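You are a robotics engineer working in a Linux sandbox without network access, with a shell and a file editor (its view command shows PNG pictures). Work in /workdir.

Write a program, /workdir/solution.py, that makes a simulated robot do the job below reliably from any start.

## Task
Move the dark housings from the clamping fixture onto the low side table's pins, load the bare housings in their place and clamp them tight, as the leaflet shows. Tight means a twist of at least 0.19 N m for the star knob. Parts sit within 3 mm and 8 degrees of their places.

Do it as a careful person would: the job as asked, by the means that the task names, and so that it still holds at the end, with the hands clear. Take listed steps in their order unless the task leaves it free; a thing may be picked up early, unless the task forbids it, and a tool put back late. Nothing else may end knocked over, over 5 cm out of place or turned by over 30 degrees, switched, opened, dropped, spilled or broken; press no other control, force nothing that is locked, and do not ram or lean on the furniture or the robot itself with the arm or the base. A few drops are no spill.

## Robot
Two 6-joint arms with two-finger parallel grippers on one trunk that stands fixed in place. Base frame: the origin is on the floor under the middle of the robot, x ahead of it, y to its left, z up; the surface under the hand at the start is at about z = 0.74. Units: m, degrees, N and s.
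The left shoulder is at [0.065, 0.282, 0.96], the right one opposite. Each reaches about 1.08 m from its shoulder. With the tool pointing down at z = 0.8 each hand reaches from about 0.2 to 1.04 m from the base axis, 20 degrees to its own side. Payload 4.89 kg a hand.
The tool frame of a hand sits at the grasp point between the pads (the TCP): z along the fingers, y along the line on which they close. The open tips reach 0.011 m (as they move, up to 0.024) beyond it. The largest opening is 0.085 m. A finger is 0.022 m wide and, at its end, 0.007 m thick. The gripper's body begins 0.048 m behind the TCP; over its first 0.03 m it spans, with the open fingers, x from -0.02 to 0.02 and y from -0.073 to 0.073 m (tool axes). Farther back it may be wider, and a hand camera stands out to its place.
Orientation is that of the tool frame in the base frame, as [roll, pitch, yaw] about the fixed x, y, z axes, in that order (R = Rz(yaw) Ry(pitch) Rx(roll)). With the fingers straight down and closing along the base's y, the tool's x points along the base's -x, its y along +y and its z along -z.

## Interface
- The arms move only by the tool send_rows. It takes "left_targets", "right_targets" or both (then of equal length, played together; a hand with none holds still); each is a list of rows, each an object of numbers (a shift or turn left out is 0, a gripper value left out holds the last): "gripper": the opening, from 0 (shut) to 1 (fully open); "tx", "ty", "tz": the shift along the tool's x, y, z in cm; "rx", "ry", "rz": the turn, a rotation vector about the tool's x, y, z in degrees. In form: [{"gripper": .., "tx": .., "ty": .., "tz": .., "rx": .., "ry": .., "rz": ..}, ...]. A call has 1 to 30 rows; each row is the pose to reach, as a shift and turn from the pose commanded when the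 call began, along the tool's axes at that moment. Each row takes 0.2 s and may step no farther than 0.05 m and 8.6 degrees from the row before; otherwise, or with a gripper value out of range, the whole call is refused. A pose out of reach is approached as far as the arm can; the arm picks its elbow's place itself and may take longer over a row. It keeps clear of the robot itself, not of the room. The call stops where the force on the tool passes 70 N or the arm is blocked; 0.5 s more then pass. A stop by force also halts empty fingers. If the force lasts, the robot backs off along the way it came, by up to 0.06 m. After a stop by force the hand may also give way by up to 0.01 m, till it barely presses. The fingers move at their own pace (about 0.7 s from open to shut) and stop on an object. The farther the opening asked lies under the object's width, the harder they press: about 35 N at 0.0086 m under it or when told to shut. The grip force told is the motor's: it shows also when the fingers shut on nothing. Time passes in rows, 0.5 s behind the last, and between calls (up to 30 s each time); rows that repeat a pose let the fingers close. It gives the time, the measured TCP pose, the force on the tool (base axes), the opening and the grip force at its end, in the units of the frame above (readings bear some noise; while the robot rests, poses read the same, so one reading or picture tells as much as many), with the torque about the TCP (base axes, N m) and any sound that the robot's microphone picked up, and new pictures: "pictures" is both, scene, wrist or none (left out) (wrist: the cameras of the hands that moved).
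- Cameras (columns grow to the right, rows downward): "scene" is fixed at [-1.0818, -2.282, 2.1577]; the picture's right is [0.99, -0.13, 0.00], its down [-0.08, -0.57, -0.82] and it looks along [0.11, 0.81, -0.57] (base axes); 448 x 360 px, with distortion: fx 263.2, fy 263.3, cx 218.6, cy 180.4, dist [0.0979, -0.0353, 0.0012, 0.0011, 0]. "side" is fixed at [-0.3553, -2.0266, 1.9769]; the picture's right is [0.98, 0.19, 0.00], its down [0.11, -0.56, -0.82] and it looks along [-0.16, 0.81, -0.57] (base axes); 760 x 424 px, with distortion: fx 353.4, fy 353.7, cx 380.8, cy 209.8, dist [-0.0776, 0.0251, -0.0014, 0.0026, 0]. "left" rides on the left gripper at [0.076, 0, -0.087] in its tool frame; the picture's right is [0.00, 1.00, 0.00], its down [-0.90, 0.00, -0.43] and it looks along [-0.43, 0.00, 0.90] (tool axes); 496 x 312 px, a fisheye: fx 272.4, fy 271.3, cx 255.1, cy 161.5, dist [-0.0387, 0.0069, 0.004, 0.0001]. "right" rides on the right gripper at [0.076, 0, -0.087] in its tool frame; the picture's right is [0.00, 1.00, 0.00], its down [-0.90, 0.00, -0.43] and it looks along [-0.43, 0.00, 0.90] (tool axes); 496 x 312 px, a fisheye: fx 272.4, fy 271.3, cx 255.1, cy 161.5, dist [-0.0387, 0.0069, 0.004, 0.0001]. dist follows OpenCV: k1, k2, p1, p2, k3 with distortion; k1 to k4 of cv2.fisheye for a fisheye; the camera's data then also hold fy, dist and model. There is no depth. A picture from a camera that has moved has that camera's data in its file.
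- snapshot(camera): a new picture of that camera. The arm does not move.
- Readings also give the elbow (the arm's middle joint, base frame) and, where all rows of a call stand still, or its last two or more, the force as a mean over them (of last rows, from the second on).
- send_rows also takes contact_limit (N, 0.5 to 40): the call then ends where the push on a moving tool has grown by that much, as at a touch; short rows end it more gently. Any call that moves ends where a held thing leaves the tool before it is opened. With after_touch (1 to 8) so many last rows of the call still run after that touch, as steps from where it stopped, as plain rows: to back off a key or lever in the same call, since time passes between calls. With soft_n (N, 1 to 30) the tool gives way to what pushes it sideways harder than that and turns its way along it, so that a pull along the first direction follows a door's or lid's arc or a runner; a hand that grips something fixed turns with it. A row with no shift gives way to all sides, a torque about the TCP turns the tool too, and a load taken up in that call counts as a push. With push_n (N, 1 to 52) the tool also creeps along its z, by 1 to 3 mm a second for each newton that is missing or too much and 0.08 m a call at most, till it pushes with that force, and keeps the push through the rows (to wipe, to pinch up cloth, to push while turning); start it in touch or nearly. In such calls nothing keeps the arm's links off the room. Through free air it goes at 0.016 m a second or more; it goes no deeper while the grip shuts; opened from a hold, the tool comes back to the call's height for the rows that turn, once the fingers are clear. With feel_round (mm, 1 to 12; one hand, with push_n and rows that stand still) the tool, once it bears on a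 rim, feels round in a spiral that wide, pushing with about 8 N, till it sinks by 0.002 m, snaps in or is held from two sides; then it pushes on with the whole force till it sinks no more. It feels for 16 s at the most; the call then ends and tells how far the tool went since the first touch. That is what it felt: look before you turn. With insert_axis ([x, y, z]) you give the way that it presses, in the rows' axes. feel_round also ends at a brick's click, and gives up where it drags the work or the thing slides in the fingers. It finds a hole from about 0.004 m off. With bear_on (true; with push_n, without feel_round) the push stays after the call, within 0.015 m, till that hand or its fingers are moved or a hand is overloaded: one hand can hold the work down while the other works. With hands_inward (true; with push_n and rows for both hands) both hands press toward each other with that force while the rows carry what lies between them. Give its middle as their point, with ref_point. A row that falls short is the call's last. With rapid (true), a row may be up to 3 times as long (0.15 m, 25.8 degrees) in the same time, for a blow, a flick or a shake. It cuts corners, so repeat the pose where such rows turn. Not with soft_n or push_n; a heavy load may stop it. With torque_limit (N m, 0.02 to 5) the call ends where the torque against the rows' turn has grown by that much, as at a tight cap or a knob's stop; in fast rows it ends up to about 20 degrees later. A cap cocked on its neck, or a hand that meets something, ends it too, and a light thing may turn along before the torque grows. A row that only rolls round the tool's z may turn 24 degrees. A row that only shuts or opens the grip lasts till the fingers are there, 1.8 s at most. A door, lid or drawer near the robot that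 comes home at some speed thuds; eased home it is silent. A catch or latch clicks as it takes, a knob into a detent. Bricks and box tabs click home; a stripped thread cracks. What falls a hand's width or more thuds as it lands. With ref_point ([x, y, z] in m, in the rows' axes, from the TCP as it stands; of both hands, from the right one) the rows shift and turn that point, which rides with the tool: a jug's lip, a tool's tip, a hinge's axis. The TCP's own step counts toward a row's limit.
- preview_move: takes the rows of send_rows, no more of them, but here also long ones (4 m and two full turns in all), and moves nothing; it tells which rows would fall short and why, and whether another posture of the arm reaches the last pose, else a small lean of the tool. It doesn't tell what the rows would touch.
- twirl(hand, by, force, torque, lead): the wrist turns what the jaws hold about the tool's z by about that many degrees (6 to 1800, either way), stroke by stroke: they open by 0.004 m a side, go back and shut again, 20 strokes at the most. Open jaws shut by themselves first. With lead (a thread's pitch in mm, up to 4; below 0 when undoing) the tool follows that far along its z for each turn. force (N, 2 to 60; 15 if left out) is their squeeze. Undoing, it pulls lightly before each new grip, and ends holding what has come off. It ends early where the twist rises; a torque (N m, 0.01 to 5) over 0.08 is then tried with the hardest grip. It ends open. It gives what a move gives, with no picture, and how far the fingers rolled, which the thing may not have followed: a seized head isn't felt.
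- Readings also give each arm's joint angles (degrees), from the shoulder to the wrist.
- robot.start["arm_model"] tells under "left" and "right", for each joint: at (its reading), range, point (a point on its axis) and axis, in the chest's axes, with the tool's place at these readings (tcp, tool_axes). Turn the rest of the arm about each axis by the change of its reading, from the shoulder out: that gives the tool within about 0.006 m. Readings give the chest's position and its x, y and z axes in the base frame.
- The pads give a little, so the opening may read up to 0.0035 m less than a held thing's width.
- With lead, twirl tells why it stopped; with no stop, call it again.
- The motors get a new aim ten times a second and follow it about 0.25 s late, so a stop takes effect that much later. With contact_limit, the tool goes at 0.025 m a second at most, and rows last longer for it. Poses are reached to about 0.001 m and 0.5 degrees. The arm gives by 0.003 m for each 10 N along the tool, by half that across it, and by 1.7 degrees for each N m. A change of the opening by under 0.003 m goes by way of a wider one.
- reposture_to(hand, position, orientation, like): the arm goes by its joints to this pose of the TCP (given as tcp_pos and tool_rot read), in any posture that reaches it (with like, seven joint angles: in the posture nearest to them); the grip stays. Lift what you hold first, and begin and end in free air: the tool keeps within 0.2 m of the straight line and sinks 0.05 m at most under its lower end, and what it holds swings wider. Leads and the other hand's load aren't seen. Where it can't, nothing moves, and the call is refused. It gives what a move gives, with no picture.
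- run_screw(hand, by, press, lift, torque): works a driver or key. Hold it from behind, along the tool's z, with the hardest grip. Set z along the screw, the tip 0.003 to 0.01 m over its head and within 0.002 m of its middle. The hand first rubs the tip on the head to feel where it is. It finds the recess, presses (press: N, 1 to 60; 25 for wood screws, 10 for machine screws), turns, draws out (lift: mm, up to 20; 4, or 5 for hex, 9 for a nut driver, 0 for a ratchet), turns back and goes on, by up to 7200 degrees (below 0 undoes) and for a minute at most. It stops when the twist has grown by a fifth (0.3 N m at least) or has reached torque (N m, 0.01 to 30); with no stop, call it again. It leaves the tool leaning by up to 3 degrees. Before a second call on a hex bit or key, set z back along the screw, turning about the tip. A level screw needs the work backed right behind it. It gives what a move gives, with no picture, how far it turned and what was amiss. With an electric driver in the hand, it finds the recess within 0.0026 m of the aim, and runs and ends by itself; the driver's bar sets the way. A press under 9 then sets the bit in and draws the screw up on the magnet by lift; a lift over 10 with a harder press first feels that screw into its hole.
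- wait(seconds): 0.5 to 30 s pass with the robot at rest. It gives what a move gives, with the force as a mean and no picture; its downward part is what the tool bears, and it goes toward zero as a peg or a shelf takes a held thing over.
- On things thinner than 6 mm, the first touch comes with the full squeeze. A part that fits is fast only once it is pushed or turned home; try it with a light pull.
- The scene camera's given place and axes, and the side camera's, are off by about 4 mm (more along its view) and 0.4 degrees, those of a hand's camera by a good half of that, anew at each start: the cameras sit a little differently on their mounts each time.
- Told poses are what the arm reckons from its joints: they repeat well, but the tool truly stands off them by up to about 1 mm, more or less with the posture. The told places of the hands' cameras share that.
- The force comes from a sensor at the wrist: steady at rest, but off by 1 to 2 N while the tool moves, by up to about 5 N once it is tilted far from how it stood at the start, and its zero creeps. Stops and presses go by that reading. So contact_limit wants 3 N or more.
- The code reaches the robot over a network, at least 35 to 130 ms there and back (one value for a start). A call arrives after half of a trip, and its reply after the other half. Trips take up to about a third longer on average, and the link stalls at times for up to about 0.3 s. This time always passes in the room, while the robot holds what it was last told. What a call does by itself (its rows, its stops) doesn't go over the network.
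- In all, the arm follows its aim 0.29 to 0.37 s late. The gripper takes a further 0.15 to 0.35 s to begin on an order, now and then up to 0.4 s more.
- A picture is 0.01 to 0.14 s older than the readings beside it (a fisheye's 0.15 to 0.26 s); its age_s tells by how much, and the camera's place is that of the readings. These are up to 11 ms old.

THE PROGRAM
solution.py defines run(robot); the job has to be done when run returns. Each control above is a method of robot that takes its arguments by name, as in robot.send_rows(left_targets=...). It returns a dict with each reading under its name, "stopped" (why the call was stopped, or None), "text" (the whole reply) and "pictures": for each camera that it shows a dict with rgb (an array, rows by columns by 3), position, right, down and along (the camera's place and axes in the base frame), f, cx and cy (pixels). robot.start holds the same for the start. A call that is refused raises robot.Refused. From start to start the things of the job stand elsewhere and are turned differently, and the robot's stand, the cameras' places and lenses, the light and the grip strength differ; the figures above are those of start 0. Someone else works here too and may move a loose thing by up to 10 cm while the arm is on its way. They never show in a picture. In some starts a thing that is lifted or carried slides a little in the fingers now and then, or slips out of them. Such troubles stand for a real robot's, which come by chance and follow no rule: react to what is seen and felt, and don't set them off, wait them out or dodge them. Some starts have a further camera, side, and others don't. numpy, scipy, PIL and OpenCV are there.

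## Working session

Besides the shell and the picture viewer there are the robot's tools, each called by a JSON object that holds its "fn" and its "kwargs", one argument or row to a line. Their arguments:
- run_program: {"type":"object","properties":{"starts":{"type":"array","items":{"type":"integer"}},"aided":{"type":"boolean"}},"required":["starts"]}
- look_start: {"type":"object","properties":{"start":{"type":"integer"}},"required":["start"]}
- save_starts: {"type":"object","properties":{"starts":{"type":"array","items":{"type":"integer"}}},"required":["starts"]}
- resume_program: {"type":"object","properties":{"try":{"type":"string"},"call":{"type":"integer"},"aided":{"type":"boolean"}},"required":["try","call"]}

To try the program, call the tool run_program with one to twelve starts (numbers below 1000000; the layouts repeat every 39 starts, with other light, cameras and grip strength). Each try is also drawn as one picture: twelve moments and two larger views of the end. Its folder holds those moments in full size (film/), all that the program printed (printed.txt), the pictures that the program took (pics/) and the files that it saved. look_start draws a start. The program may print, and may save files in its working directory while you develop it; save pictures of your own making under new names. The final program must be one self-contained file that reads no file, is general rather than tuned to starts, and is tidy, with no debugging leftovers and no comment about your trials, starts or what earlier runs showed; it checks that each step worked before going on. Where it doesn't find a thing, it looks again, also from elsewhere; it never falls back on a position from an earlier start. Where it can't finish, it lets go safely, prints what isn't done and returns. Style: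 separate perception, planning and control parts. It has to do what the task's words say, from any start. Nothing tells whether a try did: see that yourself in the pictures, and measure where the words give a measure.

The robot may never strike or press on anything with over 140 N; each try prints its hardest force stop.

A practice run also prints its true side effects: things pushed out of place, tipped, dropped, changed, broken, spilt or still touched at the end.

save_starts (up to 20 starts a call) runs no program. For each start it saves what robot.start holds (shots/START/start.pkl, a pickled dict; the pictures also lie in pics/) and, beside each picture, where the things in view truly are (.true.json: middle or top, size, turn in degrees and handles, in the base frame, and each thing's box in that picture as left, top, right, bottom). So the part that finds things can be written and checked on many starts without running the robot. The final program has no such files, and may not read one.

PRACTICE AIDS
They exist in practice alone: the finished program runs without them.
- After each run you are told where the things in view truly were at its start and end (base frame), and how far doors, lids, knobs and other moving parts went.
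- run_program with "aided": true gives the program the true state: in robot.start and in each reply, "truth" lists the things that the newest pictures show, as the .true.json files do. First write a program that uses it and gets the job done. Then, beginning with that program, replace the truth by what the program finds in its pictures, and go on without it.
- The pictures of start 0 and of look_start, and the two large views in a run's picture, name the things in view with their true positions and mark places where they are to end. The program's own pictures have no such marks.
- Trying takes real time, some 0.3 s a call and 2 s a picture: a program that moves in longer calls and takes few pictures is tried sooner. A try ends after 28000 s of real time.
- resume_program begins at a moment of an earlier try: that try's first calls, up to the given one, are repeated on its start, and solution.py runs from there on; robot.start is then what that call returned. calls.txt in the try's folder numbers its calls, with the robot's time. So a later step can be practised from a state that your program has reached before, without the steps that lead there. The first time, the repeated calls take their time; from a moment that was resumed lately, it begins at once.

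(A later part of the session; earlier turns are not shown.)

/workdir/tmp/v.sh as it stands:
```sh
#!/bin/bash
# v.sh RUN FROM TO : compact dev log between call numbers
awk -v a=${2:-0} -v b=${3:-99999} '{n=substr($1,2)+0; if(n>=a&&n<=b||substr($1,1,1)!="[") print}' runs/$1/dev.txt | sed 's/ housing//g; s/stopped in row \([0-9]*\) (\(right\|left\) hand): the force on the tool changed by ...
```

```bash
cd /workdir; bash tmp/v.sh 019_start2006 150 470 | cut -c1-165 | head -120
```

```text
[153 352s] confirm dark (0.5984 -0.4748 0.8517) yaw -90.3 lean 0.4 fit 0.59 ERR [1.4 0.2 0.7] dyaw -0.3 lean 0.4/0
[153 352s] PICK right dark (0.8530 -0.3865 0.7693) yaw 81.7 lean 93.1 yaw-135.0 tilt90.0 at[ 3.3 5. 42. ] sp22
[158 363s] confirm dark (0.8543 -0.3829 0.7683) yaw 82.5 lean 91.5 fit 0.52 ERR [1.3 4.1 2.3] dyaw -179.5 lean 91.5/91
[160 367s] confirm dark (0.8545 -0.3826 0.7683) yaw 82.2 lean 91.5 fit 0.54 ERR [1.5 4.4 2.3] dyaw -179.8 lean 91.5/91
[166 380s] grip yaw-135.5 tilt90.1 at[ 3.1 6.7 41.2] sp22 w 49.3 edge 0.59 ERR [1.7 3.2 1. ] dyaw 179.5 lean 91.1/91
[170 389s] RELAY [ 0.4265 -0.2786 0.769 ] lean 91
[171 390s] grip yaw-134.8 tilt90.2 at[ 4.2 6. 42.6] sp22 w 48.8 edge 0.61 ERR [-1.9 -0.6 0.7] dyaw 179.7 lean 91.1/91
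[173 396s] stop r14 [0.4094, -0.2389, 0.7758] F [0.7, 0.3, -2.5] T [-0.03, 0.09, -0.04]
[178 403s] confirm dark (0.4104 -0.2399 0.7683) yaw -157.7 lean 91.4 fit 0.52 ERR [-1.6 -0.9 2.3] dyaw -179.7 lean 91.4/91
[178 403s] PICK right dark (0.4104 -0.2399 0.7683) yaw -157.7 lean 91.4 yaw60.0 tilt45.0 at[ 2.2 3.5 42. ] sp22
[184 418s] confirm dark (0.4112 -0.2402 0.7687) yaw -155.7 lean 89.8 fit 0.17 ERR [-0.8 -1.2 2.7] dyaw -177.7 lean 89.8/91
[186 422s] confirm dark (0.4110 -0.2393 0.7687) yaw -156.0 lean 89.9 fit 0.17 ERR [-1. -0.3 2.7] dyaw -178.0 lean 89.9/91
[192 435s] grip yaw61.3 tilt45.6 at[ 1.4 5.6 43.4] sp22 w 52.5 edge 0.59 ERR [-0.5 -0.4 1.9] dyaw -179.0 lean 90.8/91
[196 445s] RELAY [ 0.41 -0.2399 0.74 ] lean 0
[197 446s] grip yaw60.8 tilt45.4 at[ 0.1 5.2 43.6] sp22 w 52.5 edge 0.50 ERR [ 2.5 1.8 -0.6] dyaw -179.2 lean 1.8/1
[199 452s] stop r13 [0.4097, -0.2345, 0.7847] F [-1.9, 1.0, -2.8] T [-0.06, -0.24, 0.24]
[204 459s] confirm dark (0.4115 -0.2406 0.7820) yaw 1.9 lean 0.0 fit 0.21 ERR [4.5 0.4 0. ] dyaw -179.1 lean 0.0/0
[204 459s] PICK right dark (0.4115 -0.2406 0.7820) yaw 1.9 lean 0.0 yaw-0.0 tilt0.0 at[-2. 0. 53.] sp22
[208 466s] confirm dark (0.4119 -0.2404 0.7820) yaw 1.8 lean 0.0 fit 0.27 ERR [4.9 0.6 0. ] dyaw -179.2 lean 0.0/0
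[210 470s] confirm dark (0.4122 -0.2403 0.7820) yaw 0.8 lean 0.0 fit 0.30 ERR [5.2 0.7 0. ] dyaw 179.8 lean 0.0/0
[216 483s] grip yaw0.2 tilt1.5 at[-1.7 -1. 52.8] sp22 w 49.3 edge 0.43 ERR [3.8 0.8 0.2] dyaw -179.8 lean 1.5/1
[219 490s] SEAT [ 0.5984 -0.5928 0.809 ] station [ 0.6461 -0.5316]
[220 491s] grip yaw0.3 tilt0.9 at[-0.5 -1.7 52.8] sp22 w 49.3 edge 0.42 ERR [ 1.8 -3.5 0.1] dyaw 179.9 lean 0.9/2
[222 495s] grip yaw-0.7 tilt0.2 at[-1. -1.8 52.5] sp22 w 49.3 edge 0.44 ERR [ 1.2 -3.8 0.7] dyaw -179.6 lean 0.5/1
[224 498s] stop r8 [0.5967, -0.5923, 0.876] F [0.1, 0.8, -1.0] T [-0.12, 0.0, -0.03]
[226 500s] grip yaw-0.3 tilt0.5 at[-1. -1.6 52.9] sp22 w 49.3 edge 0.42 ERR [ 0.9 -3.5 0.3] dyaw -179.5 lean 0.4/0
[228 504s] stop r7 [0.597, -0.5916, 0.8765] F [0.2, 0.6, -1.3] T [-0.08, 0.03, -0.02]
[230 506s] grip yaw-0.8 tilt0.4 at[-1. -1.7 52.8] sp22 w 49.3 edge 0.42 ERR [ 1.4 -4.1 -0.1] dyaw -179.5 lean 0.3/1
[232 508s] grip yaw-0.0 tilt0.6 at[-1. -1.6 52.7] sp22 w 49.3 edge 0.40 ERR [ 1.6 -4.3 -0. ] dyaw 179.7 lean 0.4/0
[234 512s] stop r7 [0.5979, -0.5901, 0.8761] F [-0.2, 0.7, -1.9] T [-0.09, 0.0, -0.02]
[236 514s] grip yaw-0.3 tilt1.0 at[-1.1 -1.9 52.9] sp22 w 49.3 edge 0.40 ERR [ 1.5 -3.6 -0.1] dyaw 180.0 lean 0.2/1
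[238 517s] grip yaw-1.0 tilt0.7 at[-0.5 -1.9 52.8] sp22 w 49.3 edge 0.42 ERR [ 1.3 -3.4 -0. ] dyaw -178.8 lean 0.2/1
[240 520s] stop r7 [0.596, -0.5911, 0.8763] F [-0.3, 0.6, -0.9] T [-0.08, -0.03, -0.01]
[242 522s] grip yaw-0.3 tilt1.1 at[-0.8 -1.7 52.9] sp22 w 49.3 edge 0.43 ERR [ 1. -3.7 -0.4] dyaw -179.5 lean 0.3/1
[244 525s] grip yaw-1.4 tilt0.3 at[-1.8 -1.1 53.1] sp22 w 49.3 edge 0.36 ERR [ 1.2 -4.3 -0.7] dyaw -178.9 lean 0.5/1
[246 527s] grip yaw-0.1 tilt1.2 at[-1.1 -1.8 52.8] sp22 w 49.3 edge 0.43 ERR [ 1.1 -4.2 -0.2] dyaw -179.7 lean 0.9/0
[248 531s] stop r7 [0.5971, -0.5886, 0.8763] F [-0.2, 0.8, -1.6] T [-0.05, -0.04, -0.02]
[250 533s] grip yaw-1.0 tilt1.0 at[-0.7 -1.6 52.8] sp22 w 49.3 edge 0.41 ERR [ 1.8 -3.3 0.2] dyaw -178.8 lean 0.7/1
[252 536s] grip yaw-0.9 tilt1.2 at[-1. -1.9 52.8] sp22 w 49.3 edge 0.39 ERR [ 1.7 -3.6 0.2] dyaw -178.8 lean 0.1/1
[254 539s] stop r7 [0.5971, -0.5913, 0.8763] F [-0.1, 0.8, -0.7] T [-0.02, 0.05, 0.01]
[255 541s] !! _seat the dark doesn't go onto its seat
[255 541s] RECOVER
[257 542s] grip yaw-0.4 tilt1.2 at[-1.1 -1.9 52.9] sp22 w 49.3 edge 0.42 ERR [ 1.6 -4.1 -0.2] dyaw -179.8 lean 0.2/1
[260 548s] RELAY [ 0.41 -0.6001 0.74 ] lean 0
[261 549s] grip yaw0.6 tilt1.5 at[-0.1 -1. 52.8] sp22 w 49.3 edge 0.39 ERR [-1.8 -1.9 -0.3] dyaw 179.4 lean 0.3/1
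[263 555s] stop r14 [0.4094, -0.5992, 0.7936] F [-0.3, 0.5, -1.5] T [0.0, -0.06, 0.0]
[268 563s] confirm dark (0.4105 -0.5995 0.7820) yaw -149.5 lean 0.0 fit 0.30 ERR [-1.5 -1.5 0. ] dyaw 179.5 lean 0.0/0
[281 596s] LOOKED [ 0.41 -0.6 ] missing []
[281 596s] PICK right dark (0.4104 -0.5992 0.7820) yaw -148.6 lean 0.0 yaw135.0 tilt0.0 at[ 3.3 -5. 53. ] sp22
[285 605s] confirm dark (0.4104 -0.5988 0.7820) yaw -149.1 lean 0.0 fit 0.26 ERR [-1.6 -0.8 0. ] dyaw 179.9 lean 0.0/0
[287 609s] confirm dark (0.4107 -0.5989 0.7820) yaw -149.3 lean 0.0 fit 0.25 ERR [-1.3 -0.9 0. ] dyaw 179.7 lean 0.0/0
[293 622s] grip yaw136.1 tilt1.4 at[ 4.7 -5. 53.8] sp22 w 50.8 edge 0.45 ERR [-0.3 -1.3 -0.7] dyaw 178.6 lean 1.5/1
[296 627s] SEAT [ 0.5988 -0.5905 0.809 ] station [ 0.6478 -0.5303]
[297 628s] grip yaw135.6 tilt1.9 at[ 4.5 -5.9 54.2] sp22 w 50.8 edge 0.45 ERR [ 1.4 -0.4 0.1] dyaw 179.2 lean 0.3/2
[299 632s] grip yaw136.1 tilt1.7 at[ 4.1 -5.9 54.1] sp22 w 50.8 edge 0.45 ERR [ 2.1 -1.5 -0.5] dyaw 178.8 lean 0.4/2
[301 635s] stop r7 [0.5912, -0.5963, 0.8775] F [0.1, 0.9, -2.3] T [-0.06, -0.01, -0.01]
[303 637s] grip yaw134.5 tilt0.2 at[ 3.2 -5.2 53.3] sp22 w 50.8 edge 0.43 ERR [ 1. -1.8 0.5] dyaw -179.7 lean 2.1/2
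[305 640s] grip yaw134.1 tilt0.5 at[ 3.7 -5.5 54.2] sp22 w 50.8 edge 0.41 ERR [ 0.8 -1.5 -0.4] dyaw -178.4 lean 1.0/1
[307 644s] stop r8 [0.592, -0.5959, 0.8763] F [0.0, 0.5, -1.1] T [-0.04, -0.01, -0.03]
[309 646s] grip yaw134.7 tilt0.5 at[ 3. -5.1 53.2] sp22 w 50.8 edge 0.43 ERR [ 0.8 -2.5 0.4] dyaw -179.4 lean 1.0/1
[311 648s] grip yaw134.5 tilt0.3 at[ 3.3 -5.4 53.5] sp22 w 50.8 edge 0.42 ERR [ 1.3 -1.8 0.3] dyaw -178.8 lean 0.6/1
[313 652s] stop r7 [0.5942, -0.5953, 0.8768] F [0.3, 0.6, -1.3] T [-0.07, 0.04, -0.05]
[315 654s] grip yaw136.4 tilt1.8 at[ 4.4 -6.3 53.9] sp22 w 50.8 edge 0.45 ERR [ 1.4 -0.7 -0.6] dyaw 178.8 lean 1.5/1
[317 656s] grip yaw136.1 tilt1.8 at[ 4.4 -6.1 54.2] sp22 w 50.8 edge 0.46 ERR [ 1.9 -0.8 -0.1] dyaw 179.3 lean 0.2/2
[319 660s] stop r8 [0.5908, -0.5963, 0.8775] F [0.4, 0.8, -2.7] T [-0.13, 0.02, -0.04]
[321 662s] grip yaw134.6 tilt0.4 at[ 3. -5.2 53. ] sp22 w 50.8 edge 0.44 ERR [ 0.4 -2.7 0.2] dyaw -178.7 lean 2.1/3
[323 665s] grip yaw134.5 tilt0.2 at[ 3.3 -5.2 53.4] sp22 w 50.8 edge 0.43 ERR [ 0.9 -2.1 -0.4] dyaw -178.8 lean 0.4/1
[325 669s] stop r7 [0.5928, -0.5933, 0.8768] F [-0.2, 0.7, -0.7] T [-0.06, 0.01, -0.03]
[327 671s] grip yaw136.4 tilt1.7 at[ 4.3 -6.2 54.4] sp22 w 50.8 edge 0.44 ERR [ 1.6 -1. -1. ] dyaw 178.9 lean 1.7/1
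[329 674s] grip yaw136.4 tilt1.6 at[ 3.9 -6. 54.3] sp22 w 50.8 edge 0.47 ERR [ 2.1 -0.7 -0.7] dyaw 179.0 lean 0.1/2
[331 678s] stop r9 [0.5925, -0.5982, 0.8726] F [0.6, 0.4, -2.2] T [-0.08, -0.02, -0.06]
[332 679s] stop r5 [0.5924, -0.5983, 0.8726] F [0.4, 1.0, -2.6] T [-0.16, -0.01, -0.06]
[333 681s] stop r6 [0.5924, -0.5982, 0.8728] F [1.6, -0.3, -0.5] T [-0.11, -0.08, -0.1]
[334 682s] !! _seat the dark doesn't go onto its seat
[334 682s] RECOVER
[336 684s] grip yaw135.0 tilt0.5 at[ 3.8 -5.5 53.9] sp22 w 50.0 edge 0.44 ERR [ 0.2 -2. 0.7] dyaw -178.5 lean 1.3/2
[339 690s] RELAY [ 0.41 -0.6001 0.74 ] lean 0
[340 691s] grip yaw137.8 tilt2.1 at[ 5.7 -5.1 54.8] sp22 w 50.0 edge 0.49 ERR [ 0.4 -1.2 -0.2] dyaw 179.4 lean 1.7/1
[342 697s] stop r14 [0.4024, -0.5979, 0.7952] F [0.1, 0.4, -2.9] T [-0.03, 0.01, -0.04]
[347 705s] confirm dark (0.4081 -0.6000 0.7820) yaw -150.8 lean 0.0 fit 0.19 ERR [-0.9 -0. 0. ] dyaw -176.8 lean 0.0/0
[359 733s] LOOKED [ 0.41 -0.6 ] missing []
[359 733s] PICK right dark (0.4070 -0.6004 0.7820) yaw -153.5 lean 0.0 yaw180.0 tilt0.0 at[-2. 0. 53.] sp22
[362 739s] confirm dark (0.4065 -0.6003 0.7820) yaw -153.5 lean 0.0 fit 0.27 ERR [-2.5 -0.3 0. ] dyaw -179.5 lean 0.0/0
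[364 743s] confirm dark (0.4065 -0.6002 0.7820) yaw -153.8 lean 0.0 fit 0.31 ERR [-2.5 -0.2 0. ] dyaw -179.8 lean 0.0/0
[370 756s] grip yaw179.0 tilt1.8 at[-0.4 0.6 53.2] sp22 w 49.3 edge 0.45 ERR [-1.2 0.2 -1. ] dyaw -179.5 lean 2.0/0
[373 761s] SEAT [ 0.5979 -0.592 0.809 ] station [ 0.6457 -0.5309]
[374 762s] grip yaw-179.4 tilt0.4 at[-2.2 -0.6 53. ] sp22 w 49.3 edge 0.42 ERR [ 0.6 -2.8 0.3] dyaw 179.4 lean 1.8/2
[376 766s] grip yaw179.1 tilt1.6 at[-1.6 -0.1 53. ] sp22 w 49.3 edge 0.45 ERR [-0.3 -1.8 -0.6] dyaw -179.6 lean 1.2/1
[378 768s] grip yaw179.8 tilt0.9 at[-2.3 -0.1 52.8] sp22 w 49.3 edge 0.47 ERR [ 0.5 -3.1 0.2] dyaw -179.5 lean 2.1/2
[380 771s] grip yaw-179.3 tilt1.9 at[-1. -1. 53.3] sp22 w 49.3 edge 0.47 ERR [ 1. -1.7 -0.3] dyaw 179.1 lean 2.5/0
[383 776s] stop r9 [0.5973, -0.5923, 0.872] F [2.9, -0.8, -1.8] T [-0.09, -0.12, -0.13]
[384 777s] stop r5 [0.5975, -0.5928, 0.8717] F [4.4, -0.7, -1.4] T [-0.06, -0.11, -0.17]
[385 779s] stop r6 [0.5979, -0.5938, 0.8708] F [2.6, -2.8, -1.4] T [-0.1, -0.08, -0.12]
[387 781s] grip yaw-178.7 tilt2.9 at[-0.9 -0.7 53.1] sp22 w 49.3 edge 0.46 ERR [ 1. -1.2 -0.6] dyaw 178.6 lean 1.2/1
[389 784s] grip yaw179.6 tilt2.3 at[-2.3 -0.4 52.3] sp22 w 49.3 edge 0.47 ERR [ 0.2 -2.7 0.2] dyaw -179.2 lean 1.2/3
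[391 786s] grip yaw-180.0 tilt1.7 at[-3.3 -0.6 51.7] sp22 w 49.3 edge 0.48 ERR [ 0.6 -3.3 0.7] dyaw 179.6 lean 0.6/1
[393 790s] stop r8 [0.5971, -0.5891, 0.8757] F [0.2, 0.9, -1.9] T [-0.02, 0.05, -0.03]
[395 792s] grip yaw-178.7 tilt3.1 at[-1.1 -0.9 53.1] sp22 w 49.3 edge 0.46 ERR [ 0.9 -1.3 -0.3] dyaw 178.8 lean 1.4/1
[397 794s] grip yaw-179.5 tilt2.0 at[-2.5 -0.2 52.4] sp22 w 49.3 edge 0.49 ERR [ 0.3 -3.3 0.6] dyaw 179.2 lean 1.4/2
[399 797s] grip yaw-178.6 tilt3.3 at[-0.6 -0.8 52.9] sp22 w 49.3 edge 0.45 ERR [ 0.4 -0.7 -0.1] dyaw 178.1 lean 1.5/1
[401 799s] grip yaw-179.6 tilt2.0 at[-2.6 -0.3 52.2] sp22 w 49.3 edge 0.52 ERR [ 0.3 -3.5 0.8] dyaw 179.9 lean 1.2/2
[404 804s] stop r7 [0.5991, -0.5894, 0.876] F [0.2, 0.5, -1.5] T [-0.02, 0.03, -0.04]
[406 806s] grip yaw-179.1 tilt2.8 at[-1.2 -0.9 53.1] sp22 w 49.3 edge 0.48 ERR [ 1. -1.9 -0.4] dyaw 179.2 lean 0.8/1
[408 809s] grip yaw179.9 tilt1.9 at[-2.8 -0.4 52. ] sp22 w 49.3 edge 0.51 ERR [ 0.5 -3.3 0.8] dyaw -179.7 lean 1.0/2
[410 811s] grip yaw-178.7 tilt3.0 at[-1.1 -0.8 52.9] sp22 w 49.3 edge 0.48 ERR [ 0.7 -1.5 -0.3] dyaw 178.9 lean 1.3/1
[412 814s] grip yaw179.4 tilt2.2 at[-2.7 -0.6 52.2] sp22 w 49.3 edge 0.49 ERR [ 0.7 -3.4 0.7] dyaw -179.2 lean 0.9/2
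[415 818s] stop r7 [0.5948, -0.5898, 0.876] F [0.2, 0.5, -2.5] T [-0.01, 0.0, -0.03]
[417 820s] grip yaw-179.9 tilt2.0 at[-2.7 -0.5 52.1] sp22 w 49.3 edge 0.46 ERR [ 0.2 -3.6 0.4] dyaw -179.7 lean 0.4/1
[419 823s] grip yaw-178.4 tilt3.0 at[-1. -0.7 53.4] sp22 w 49.3 edge 0.45 ERR [ 0.2 -1.5 -0.5] dyaw 178.7 lean 0.7/2
[421 826s] grip yaw-180.0 tilt1.8 at[-2.9 -0.4 51.6] sp22 w 49.3 edge 0.50 ERR [ 0.4 -3.8 1.1] dyaw 179.6 lean 1.2/2
[423 828s] grip yaw-179.4 tilt1.0 at[-2. -0.5 52.4] sp22 w 49.3 edge 0.41 ERR [ 0.7 -3.1 0.3] dyaw 179.8 lean 0.9/1
[425 832s] stop r8 [0.5966, -0.5884, 0.8757] F [0.2, 0.8, -3.0] T [-0.1, 0.01, -0.03]
[427 834s] grip yaw-178.5 tilt3.6 at[-1. -1.2 53. ] sp22 w 49.3 edge 0.46 ERR [ 0.8 -0.6 -0.7] dyaw 178.5 lean 2.4/0
[429 837s] grip yaw179.2 tilt2.4 at[-2.3 -0.6 52. ] sp22 w 49.3 edge 0.47 ERR [ 0.7 -2.3 0.3] dyaw -178.7 lean 1.0/2
[431 839s] grip yaw-180.0 tilt2.1 at[-2.9 -0.6 51.7] sp22 w 49.3 edge 0.50 ERR [ 0.4 -3.5 0.2] dyaw -179.8 lean 0.6/2
[433 842s] stop r7 [0.5968, -0.5907, 0.876] F [-0.1, 0.3, -1.9] T [-0.01, -0.02, -0.03]
[434 844s] !! _seat the dark doesn't go onto its seat
[434 844s] RECOVER
[436 846s] grip yaw-179.8 tilt2.0 at[-2.9 -0.6 51.9] sp22 w 49.3 edge 0.50 ERR [ 0.4 -3.7 0.7] dyaw -179.8 lean 0.1/1
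[439 852s] RELAY [ 0.41 -0.6001 0.74 ] lean 0
```

```bash
cd /workdir; for r in 019_start2007 019_start2008; do echo == $r; bash tmp/v.sh $r 100 420 | grep -v "grip\|stop r" | cut -c1-150 | head -48; done; grep -n "left the tool\|slipped out" runs/01[5-9]_*/dev.txt | grep -v '!!' | cut -c1-200
```

```text
== 019_start2007
[100 228s] seated; station [ 0.7461 -0.4328]
[105 236s] confirm dark (0.6979 -0.3758 0.8512) yaw -90.2 lean 0.7 fit 0.52 ERR [ 0.9 -0.8 0.2] dyaw -0.2 lean 0.7/0
[105 236s] PICK right dark (0.8895 -0.2871 0.7820) yaw -65.6 lean 0.0 yaw-135.0 tilt0.0 at[ 3.3 5. 53. ] sp22
[110 250s] confirm dark (0.8897 -0.2886 0.7820) yaw -65.9 lean 0.0 fit 0.43 ERR [ 0.7 -1.6 0. ] dyaw 0.1 lean 0.0/0
[112 254s] confirm dark (0.8891 -0.2884 0.7820) yaw -65.6 lean 0.0 fit 0.56 ERR [ 0.1 -1.4 0. ] dyaw 0.4 lean 0.0/0
[123 276s] DROPPED dark from [ 0.846 -0.383 0.978]
[123 276s] !! place dropped
[123 276s] RECOVER
[134 303s] LOOKED [ 0.85 -0.38] missing []
[134 303s] PICK right dark (0.9871 -0.5711 0.7666) yaw -30.8 lean 91.7 yaw120.0 tilt45.0 at[-0.7 1.4 47.7] sp22
[139 317s] confirm dark (0.9869 -0.5719 0.7666) yaw -31.3 lean 90.2 fit 0.61 ERR [-0.1 -0.9 0.6] dyaw -1.3 lean 90.2/91
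[141 321s] confirm dark (0.9872 -0.5714 0.7664) yaw -31.0 lean 90.7 fit 0.70 ERR [ 0.2 -0.4 0.4] dyaw -1.0 lean 90.7/91
[151 344s] stop stopped in row 7 (right hand): the held thing left the tool; the comma [0.5288, -0.538, 0.8505] F [0.7, -0.9, 1.1] T [0.1, 0.15, 0.03]
[151 344s] !! _move the right hand didn't get through: stopped in row 7 (right hand): the held thing left the tool; the commanded pose is now the meas
[151 344s] RECOVER
[165 379s] LOOKED [ 0.53 -0.54] missing []
[165 379s] PICK right dark (0.5788 -0.6131 0.7682) yaw 158.6 lean 88.3 yaw-90.0 tilt45.0 at[ 1.2 5.7 47.7] sp22
[169 390s] confirm dark (0.5786 -0.6132 0.7675) yaw 159.2 lean 90.0 fit 0.19 ERR [ 1.6 -1.2 0.5] dyaw -178.8 lean 90.0/91
[171 394s] confirm dark (0.5786 -0.6133 0.7667) yaw 159.9 lean 90.2 fit 0.25 ERR [ 1.6 -1.3 -0.3] dyaw -178.1 lean 90.2/91
[181 418s] RELAY [ 0.53 -0.5399 0.74 ] lean 0
[189 433s] confirm dark (0.5319 -0.5413 0.7820) yaw 4.9 lean 0.0 fit 0.21 ERR [-1.1 -3.3 0. ] dyaw 169.9 lean 0.0/0
[189 433s] PICK right dark (0.5319 -0.5413 0.7820) yaw 4.9 lean 0.0 yaw-45.0 tilt0.0 at[ 3.3 -5. 53. ] sp22
[194 442s] confirm dark (0.5361 -0.5376 0.7820) yaw 2.6 lean 0.0 fit 0.18 ERR [3.1 0.4 0. ] dyaw 167.6 lean 0.0/0
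[196 446s] confirm dark (0.5366 -0.5375 0.7820) yaw 2.2 lean 0.0 fit 0.15 ERR [3.6 0.5 0. ] dyaw 167.2 lean 0.0/0
[205 464s] RELAY [ 0.53 -0.5399 0.74 ] lean 0
[213 479s] confirm dark (0.5304 -0.5392 0.7820) yaw -0.6 lean 0.0 fit 0.27 ERR [ 5.4 -0.2 0. ] dyaw 176.4 lean 0.0/0
[213 479s] PICK right dark (0.5304 -0.5392 0.7820) yaw -0.6 lean 0.0 yaw135.0 tilt0.0 at[ 3.3 -5. 53. ] sp22
[218 490s] confirm dark (0.5291 -0.5404 0.7820) yaw 1.4 lean 0.0 fit 0.23 ERR [ 4.1 -1.4 0. ] dyaw 178.4 lean 0.0/0
[220 494s] confirm dark (0.5284 -0.5399 0.7820) yaw 3.8 lean 0.0 fit 0.19 ERR [ 3.4 -0.9 0. ] dyaw -179.2 lean 0.0/0
[229 514s] SEAT [ 0.6981 -0.4938 0.809 ] station [ 0.7461 -0.4328]
[284 593s] !! _seat the dark doesn't go onto its seat
[284 593s] RECOVER
[289 601s] RELAY [ 0.53 -0.4801 0.74 ] lean 0
[297 617s] confirm dark (0.5294 -0.4798 0.7820) yaw -149.6 lean 0.0 fit 0.22 ERR [-2.6 -1.8 0. ] dyaw -179.6 lean 0.0/0
[307 639s] LOOKED [ 0.53 -0.48] missing []
[307 639s] PICK right dark (0.5297 -0.4801 0.7820) yaw -148.8 lean 0.0 yaw45.0 tilt0.0 at[ 3.3 5. 53. ] sp22
[310 644s] confirm dark (0.5302 -0.4804 0.7820) yaw -150.0 lean 0.0 fit 0.24 ERR [-1.8 -2.4 0. ] dyaw -180.0 lean 0.0/0
[312 648s] confirm dark (0.5303 -0.4805 0.7820) yaw -150.0 lean 0.0 fit 0.28 ERR [-1.7 -2.5 0. ] dyaw 180.0 lean 0.0/0
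[321 667s] SEAT [ 0.6968 -0.4933 0.809 ] station [ 0.7447 -0.4322]
[365 732s] !! _seat the dark doesn't go onto its seat
[365 732s] RECOVER
[370 740s] RELAY [ 0.53 -0.4801 0.74 ] lean 0
[378 756s] confirm dark (0.5300 -0.4794 0.7820) yaw -149.2 lean 0.0 fit 0.25 ERR [-2. -2.4 0. ] dyaw 179.8 lean 0.0/0
[389 780s] LOOKED [ 0.53 -0.48] missing []
[389 780s] PICK right dark (0.5300 -0.4788 0.7820) yaw -148.1 lean 0.0 yaw-135.0 tilt0.0 at[ 3.3 5. 53. ] sp22
[393 790s] confirm dark (0.5292 -0.4792 0.7820) yaw -149.8 lean 0.0 fit 0.21 ERR [-2.8 -2.2 0. ] dyaw 179.2 lean 0.0/0
[395 794s] confirm dark (0.5287 -0.4791 0.7820) yaw -149.4 lean 0.0 fit 0.23 ERR [-3.3 -2.1 0. ] dyaw 179.6 lean 0.0/0
[404 813s] SEAT [ 0.698 -0.4937 0.809 ] station [ 0.7459 -0.4325]
== 019_start2008
[102 241s] seated; station [ 0.6954 -0.4322]
[107 250s] confirm dark (0.6474 -0.3760 0.8517) yaw -90.0 lean 1.1 fit 0.69 ERR [ 0.4 -1. 0.7] dyaw 0.0 lean 1.1/0
[107 250s] PICK right dark (0.5199 -0.3112 0.7672) yaw -78.7 lean 90.8 yaw120.0 tilt75.0 at[-1.7 3.2 44.1] sp22
[111 258s] confirm dark (0.5194 -0.3104 0.7666) yaw -79.1 lean 90.4 fit 0.64 ERR [ 0.4 -0.4 0.6] dyaw -0.1 lean 90.4/91
[113 262s] confirm dark (0.5193 -0.3103 0.7666) yaw -79.0 lean 90.7 fit 0.60 ERR [ 0.3 -0.3 0.6] dyaw 0.0 lean 90.7/91
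[123 288s] RELAY [ 0.47 -0.3301 0.74 ] lean 0
[131 304s] confirm dark (0.4698 -0.3309 0.7820) yaw 149.6 lean 0.0 fit 0.48 ERR [ 0.8 -0.9 0. ] dyaw -0.4 lean 0.0/0
[131 304s] PICK right dark (0.4698 -0.3309 0.7820) yaw 149.6 lean 0.0 yaw135.0 tilt0.0 at[ 3.3 -5. 53. ] sp22
[136 314s] confirm dark (0.4702 -0.3302 0.7820) yaw 149.8 lean 0.0 fit 0.60 ERR [ 1.2 -0.2 0. ] dyaw -0.2 lean 0.0/0
[138 318s] confirm dark (0.4701 -0.3302 0.7820) yaw 149.7 lean 0.0 fit 0.60 ERR [ 1.1 -0.2 0. ] dyaw -0.3 lean 0.0/0
[148 341s] SEAT [ 0.6474 -0.4932 0.809 ] station [ 0.6954 -0.4322]
[153 352s] seated; station [ 0.6946 -0.4324]
[158 360s] confirm dark (0.6470 -0.4933 0.8514) yaw -89.7 lean 0.9 fit 0.59 ERR [-0. -0.3 0.4] dyaw 0.3 lean 0.9/0
[168 385s] LOOKED [ 0.69 -0.44] missing []
[168 385s] PICK right bare (0.4966 -0.0062 0.7820) yaw -35.6 lean 0.0 yaw-0.0 tilt0.0 at[-2. 0. 53.] sp22
[172 394s] confirm bare (0.4964 -0.0054 0.7820) yaw -35.5 lean 0.0 fit 0.72 ERR [ 0.4 -0.4 0. ] dyaw 0.5 lean 0.0/0
[174 398s] confirm bare (0.4966 -0.0053 0.7820) yaw -35.3 lean 0.0 fit 0.51 ERR [ 0.6 -0.3 0. ] dyaw 0.7 lean 0.0/0
[186 424s] DROPPED bare from [ 0.705 -0.087 0.928]
[186 424s] !! place dropped
[186 424s] RECOVER
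[196 448s] LOOKED [ 0.71 -0.09] missing []
[196 448s] PICK right bare (0.6533 0.1314 0.7820) yaw -39.6 lean 0.0 yaw-0.0 tilt0.0 at[-2. 0. 53.] sp22
[200 462s] confirm bare (0.6544 0.1320 0.7820) yaw -39.5 lean 0.0 fit 0.74 ERR [ 0.4 -1. 0. ] dyaw -0.5 lean 0.0/0
[202 466s] confirm bare (0.6544 0.1322 0.7820) yaw -39.4 lean 0.0 fit 0.65 ERR [ 0.4 -0.8 0. ] dyaw -0.4 lean 0.0/0
[212 489s] SEAT [ 0.7251 -0.0989 0.766 ] station [ 0.6751 -0.151 ]
[217 500s] seated; station [ 0.6746 -0.1507]
[222 508s] confirm bare (0.7249 -0.0990 0.8085) yaw 89.6 lean 0.3 fit 0.60 ERR [-0.1 -1. 0.5] dyaw -0.4 lean 0.3/0
[222 508s] PICK right bare (0.4959 0.2514 0.7820) yaw 75.6 lean 0.0 yaw-0.0 tilt0.0 at[-2. 0. 53.] sp22
[225 514s] confirm bare (0.4964 0.2518 0.7820) yaw 74.9 lean 0.0 fit 0.69 ERR [ 0.4 -1.2 0. ] dyaw -0.1 lean 0.0/0
[227 518s] confirm bare (0.4963 0.2519 0.7820) yaw 75.1 lean 0.0 fit 0.66 ERR [ 0.3 -1.1 0. ] dyaw 0.1 lean 0.0/0
[237 542s] SEAT [ 0.7246 -0.2027 0.766 ] station [ 0.6746 -0.1507]
[242 552s] seated; station [ 0.6758 -0.1512]
[247 561s] confirm bare (0.7258 -0.2030 0.8085) yaw -90.3 lean 0.3 fit 0.59 ERR [ 0.8 -1. 0.5] dyaw 0.7 lean 0.3/0
[247 561s] PICK right bare (0.7840 0.0333 0.7820) yaw -17.7 lean 0.0 yaw-0.0 tilt0.0 at[-2. 0. 53.] sp22
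[250 567s] confirm bare (0.7847 0.0338 0.7820) yaw -17.5 lean 0.0 fit 0.72 ERR [ 0.7 -0.2 0. ] dyaw 0.5 lean 0.0/0
[252 571s] confirm bare (0.7848 0.0339 0.7820) yaw -17.4 lean 0.0 fit 0.57 ERR [ 0.8 -0.1 0. ] dyaw 0.6 lean 0.0/0
[261 592s] SEAT [ 0.6258 -0.2032 0.766 ] station [ 0.6758 -0.1512]
[266 602s] seated; station [ 0.6756 -0.151 ]
[271 611s] confirm bare (0.6259 -0.2026 0.8089) yaw -89.7 lean 0.3 fit 0.58 ERR [ 0.9 -0.6 0.9] dyaw 0.3 lean 0.3/0
[271 611s] PICK right bare (0.4769 0.0271 0.7702) yaw -3.8 lean 90.3 yaw135.0 tilt45.0 at[ 3.3 -5. 42. ] sp22
[277 626s] confirm bare (0.4762 0.0267 0.7702) yaw -2.7 lean 90.2 fit 0.14 ERR [1.2 0.7 4.2] dyaw 176.3 lean 90.2/91
[279 630s] !! _confirm the bare isn't where it was expected
[279 630s] confirm bare (0.4757 0.0266 0.7704) yaw -1.9 lean 90.5 fit 0.12 ERR [0.7 0.6 4.4] dyaw 177.1 lean 90.5/91
[280 632s] RECOVER
[294 670s] LOOKED [0.48 0.03] missing []
[294 670s] PICK right bare (0.4737 0.0260 0.7697) yaw 0.9 lean 91.8 yaw-45.0 tilt45.0 at[ 3.3 -5. 42. ] sp22
[300 688s] !! _confirm the bare isn't where it was expected
[300 688s] confirm bare (0.4793 0.0291 0.7725) yaw -1.9 lean 88.3 fit 0.04 ERR [4.3 3.1 6.5] dyaw 177.1 lean 88.3/91
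runs/015_start4/dev.txt:151:[429 944s]   stop stopped in row 12 (right hand): the held thing left the tool; the comm [0.7295, -0.1466, 0.9254] F [-1.2, 0.0, 0.3] T [-0.02, -0.15, -0.01]
runs/016_start1059/dev.txt:86:[234 512s]   stop stopped in row 11 (right hand): the held thing left the tool; the comm [0.6177, 0.2362, 0.8053] F [0.0, 0.9, -0.3] T [-0.11, 0.01, 0.0]
runs/016_start1059/dev.txt:93:[264 586s]   stop stopped in row 10 (right hand): the held thing left the tool; the comm [0.6182, 0.2358, 0.7952] F [0.8, 0.2, 0.4] T [-0.01, 0.12, -0.01]
runs/017_start1053/dev.txt:20:[110 231s]   stop stopped in row 8 (right hand): the held thing left the tool; the comma [0.5125, 0.2935, 0.8129] F [-0.4, 0.2, 0.4] T [-0.06, -0.05, -0.02]
runs/019_start2003/dev.txt:36:[113 257s]   stop stopped in row 11 (right hand): the held thing left the tool; the comm [0.5359, -0.4242, 0.9299] F [-0.2, -0.4, 0.6] T [0.11, -0.05, -0.01]
runs/019_start2007/dev.txt:44:[151 344s]   stop stopped in row 7 (right hand): the held thing left the tool; the comma [0.5288, -0.538, 0.8505] F [0.7, -0.9, 1.1] T [0.1, 0.15, 0.03]
```

```bash
cd /workdir; cat tmp/t16.py dev/dbg.py tmp/ed.py tmp/ov.py; cat tmp/all4.sh; cat build.py
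```

```text
import sys; sys.path+=['/workdir/dev']
from dbg import *
run=sys.argv[1]; L=stream(f'/workdir/runs/{run}/log.pks')
for n in map(int,sys.argv[2:]):
    S,C,hold=state(run,n-1); V=[]; i=n-1
    while len(V)<3:
        if L[i]['pictures']: V.append(view_of(L[i],C))
        i-=1
    for t in S.things:
        e=exposure(t,V,S.things)
        if e>.1:
            bv=best_views(t,V,S.things)
            print(n,ps(t),f"exp {e:.2f} d {min(np.linalg.norm(v.pose[:3,3]-t.middle) for v in bv):.2f} fit {S.fit(t,V):.2f} col {colour_fit(t,t.pose[None],bv,S.things)[0]:.2f} edge {edge_fit(t,bv,S.things):.2f}")
import sys,pickle,time; sys.path+=['/workdir/dev','/workdir/tmp']
from sol import *
import sol
from mont import mont
PAL=np.zeros((256,3),np.uint8)
for k,c in {GREEN:(60,130,60),DARK:(20,20,20),LIGHT:(190,190,190),YELLOW:(0,255,255),BLUE:(255,90,0),TAN:(40,120,255),CREAM:(200,235,255),MASKED:(120,0,120)}.items(): PAL[k]=c
def load(path,cams=None):
    L=pickle.load(open(path,'rb')); cams=cams or {h:Camera() for h in HANDS}; V=[]
    for r in L:
        for h in HANDS:
            if h in r.get('pictures',{}):
                v=View(cams[h],r,h); v.r=r; v.hand=h; v.rgb=r['pictures'][h]['rgb']; V.append(v)
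    return V,cams,L
def truth(L):
    T={}
    for r in L:
        t=r.get('truth'); t=t['things'] if isinstance(t,dict) else (t or [])
        for x in t: T[(x['name'],round(x['centre'][0],2),round(x['centre'][1],2))]=x
    out=[]
    for x in T.values():
        if not any(y['name']==x['name'] and np.linalg.norm(np.subtract(y['centre'],x['centre']))<.01 for y in out): out.append(x)
    return out

def draw(v,things,scene=None,zoom=1,crop=None,res=False):
    im=cv2.resize(v.rgb[...,::-1],None,fx=zoom,fy=zoom,interpolation=cv2.INTER_CUBIC)
    for t in things:
        c=visible_contours(t,v,scene if scene is not None else things)
        if not len(c): continue
        uv=(v.project(c[:,:3])+.5)*zoom-.5
        for u in uv: cv2.circle(im,(int(u[0]*16),int(u[1]*16)),12 if zoom>1 else 6,(0,0,255),-1,cv2.LINE_AA,4)
    if crop is not None:
        u=(v.project(crop[0])*zoom).astype(int); r=crop[1]
        im=cv2.copyMakeBorder(im,r,r,r,r,cv2.BORDER_CONSTANT); u=np.clip(u,0,[496*zoom,312*zoom]); im=im[u[1]:u[1]+2*r,u[0]:u[0]+2*r]
    return im
def ps(t):
    m=t.middle; R=t.pose[:3,:3]
    return f"{t.shape.name:13s} ({m[0]:.4f} {m[1]:7.4f} {m[2]:.4f}) yaw {np.degrees(np.arctan2(R[1,0],R[0,0])):6.1f} lean {lean_of(t.pose):4.1f}"

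def stream(path):
    out=[]
    with open(path,'rb') as f:
        while True:
            try: out.append(pickle.load(f))
            except EOFError: return out
BY={s.name:s for s in EXPECTED}
def state(run,call):
    """scene, cameras, hold at the last dump <= call"""
    n,T,m,tab,hold=[s for s in stream(f'/workdir/runs/{run}/states.pks') if s[0]<=call][-1]
    S=Scene(); S.things=[Thing(BY[a],p) for a,p in T]; S.table=tab
    C={h:Camera() for h in HANDS}
    for h in HANDS: C[h].mount=m[h]
    return S,C,hold
def view_of(r,C):
    h=list(r['pictures'])[0]; v=View(C[h],r,h); v.rgb=r['pictures'][h]['rgb']; v.r=r; return v
def sub(f,a,b,n=1):
    p='/workdir/src/'+f if '/' not in f else f; s=open(p).read(); assert s.count(a)>=1,(f,a); assert n==0 or s.count(a)==n,(f,a,s.count(a)); open(p,'w').write(s.replace(a,b))
def between(f,a,b,new):
    p='/workdir/src/'+f if '/' not in f else f; s=open(p).read(); i=s.index(a); j=s.index(b,i+1) if b else len(s); open(p,'w').write(s[:i]+new+s[j:])
# ov.py RUN call... : overlay of scene (+held thing) on the pictures of these calls (dev.txt numbers)
import sys; sys.path+=['/workdir/dev']
from dbg import *
run=sys.argv[1]; L=stream(f'/workdir/runs/{run}/log.pks'); ims=[]; lab=[]
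raw='-r' in sys.argv; cls='-c' in sys.argv; z=2 if '-z' in sys.argv else 1
for a in [a for a in sys.argv[2:] if a[0]!='-']:
    n=int(a); i=n-1
    while not L[i]['pictures']: i-=1
    S,C,hold=state(run,n); v=view_of(L[i],C); T=list(S.things)
    if hold and hold[0] in L[i]['pictures'] and v.r[hold[0]+'_gripper_width']>.01: T.append(Thing(BY[hold[1]],v.tool@inverse(hold[2])))
    ims.append(draw(v,[] if raw else T,zoom=z)); lab.append(i+1)
    if cls: ims.append(cv2.resize(PAL[v.colours],None,fx=z,fy=z,interpolation=0)); lab.append('')
mont(ims,'/workdir/tmp/a.png',2 if z==2 else 3 if not cls else 4,labels=lab)
cd /workdir; python3 build.py; export OMP_NUM_THREADS=1 OPENBLAS_NUM_THREADS=1; (python3 tmp/t4.py 22 24 4 5 1017 1021 1022 1029 > tmp/o1 2>&1 &  python3 tmp/t4.py 1033 1035 1037 1044 1030 1015 1016 1048 > tmp/o2 2>&1; wait); cat tmp/o1 tmp/o2
import glob,sys
text="\n\n".join(open(f).read().rstrip()+"\n" for f in sorted(glob.glob('/workdir/src/*.py')))
open('/workdir/dev/sol.py','w').write(text)
if 'final' in sys.argv: open('/workdir/solution.py','w').write(text)
elif 'dev' in sys.argv: open('/workdir/solution.py','w').write(text+"\n\n"+open('/workdir/dev/wrap.py').read())
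print(len(text.splitlines()),'lines')
```

```bash
cd /workdir; python3 build.py; python3 tmp/ov.py 019_start2008 277 279 -z; cp tmp/a.png tmp/b1.png; python3 tmp/ov.py 019_start2006 158 160 184 186 -z; python3 -c "
import cv2,numpy as np
a=cv2.imread('/workdir/tmp/b1.png');b=cv2.imread('/workdir/tmp/a.png');print(a.shape,b.shape)
cv2.imwrite('/workdir/tmp/a.png',cv2.resize(np.vstack([a,b]),None,fx=.8,fy=.8,interpolation=cv2.INTER_AREA))"
```

```text
1821 lines
(624, 1984, 3) (1248, 1984, 3)
```

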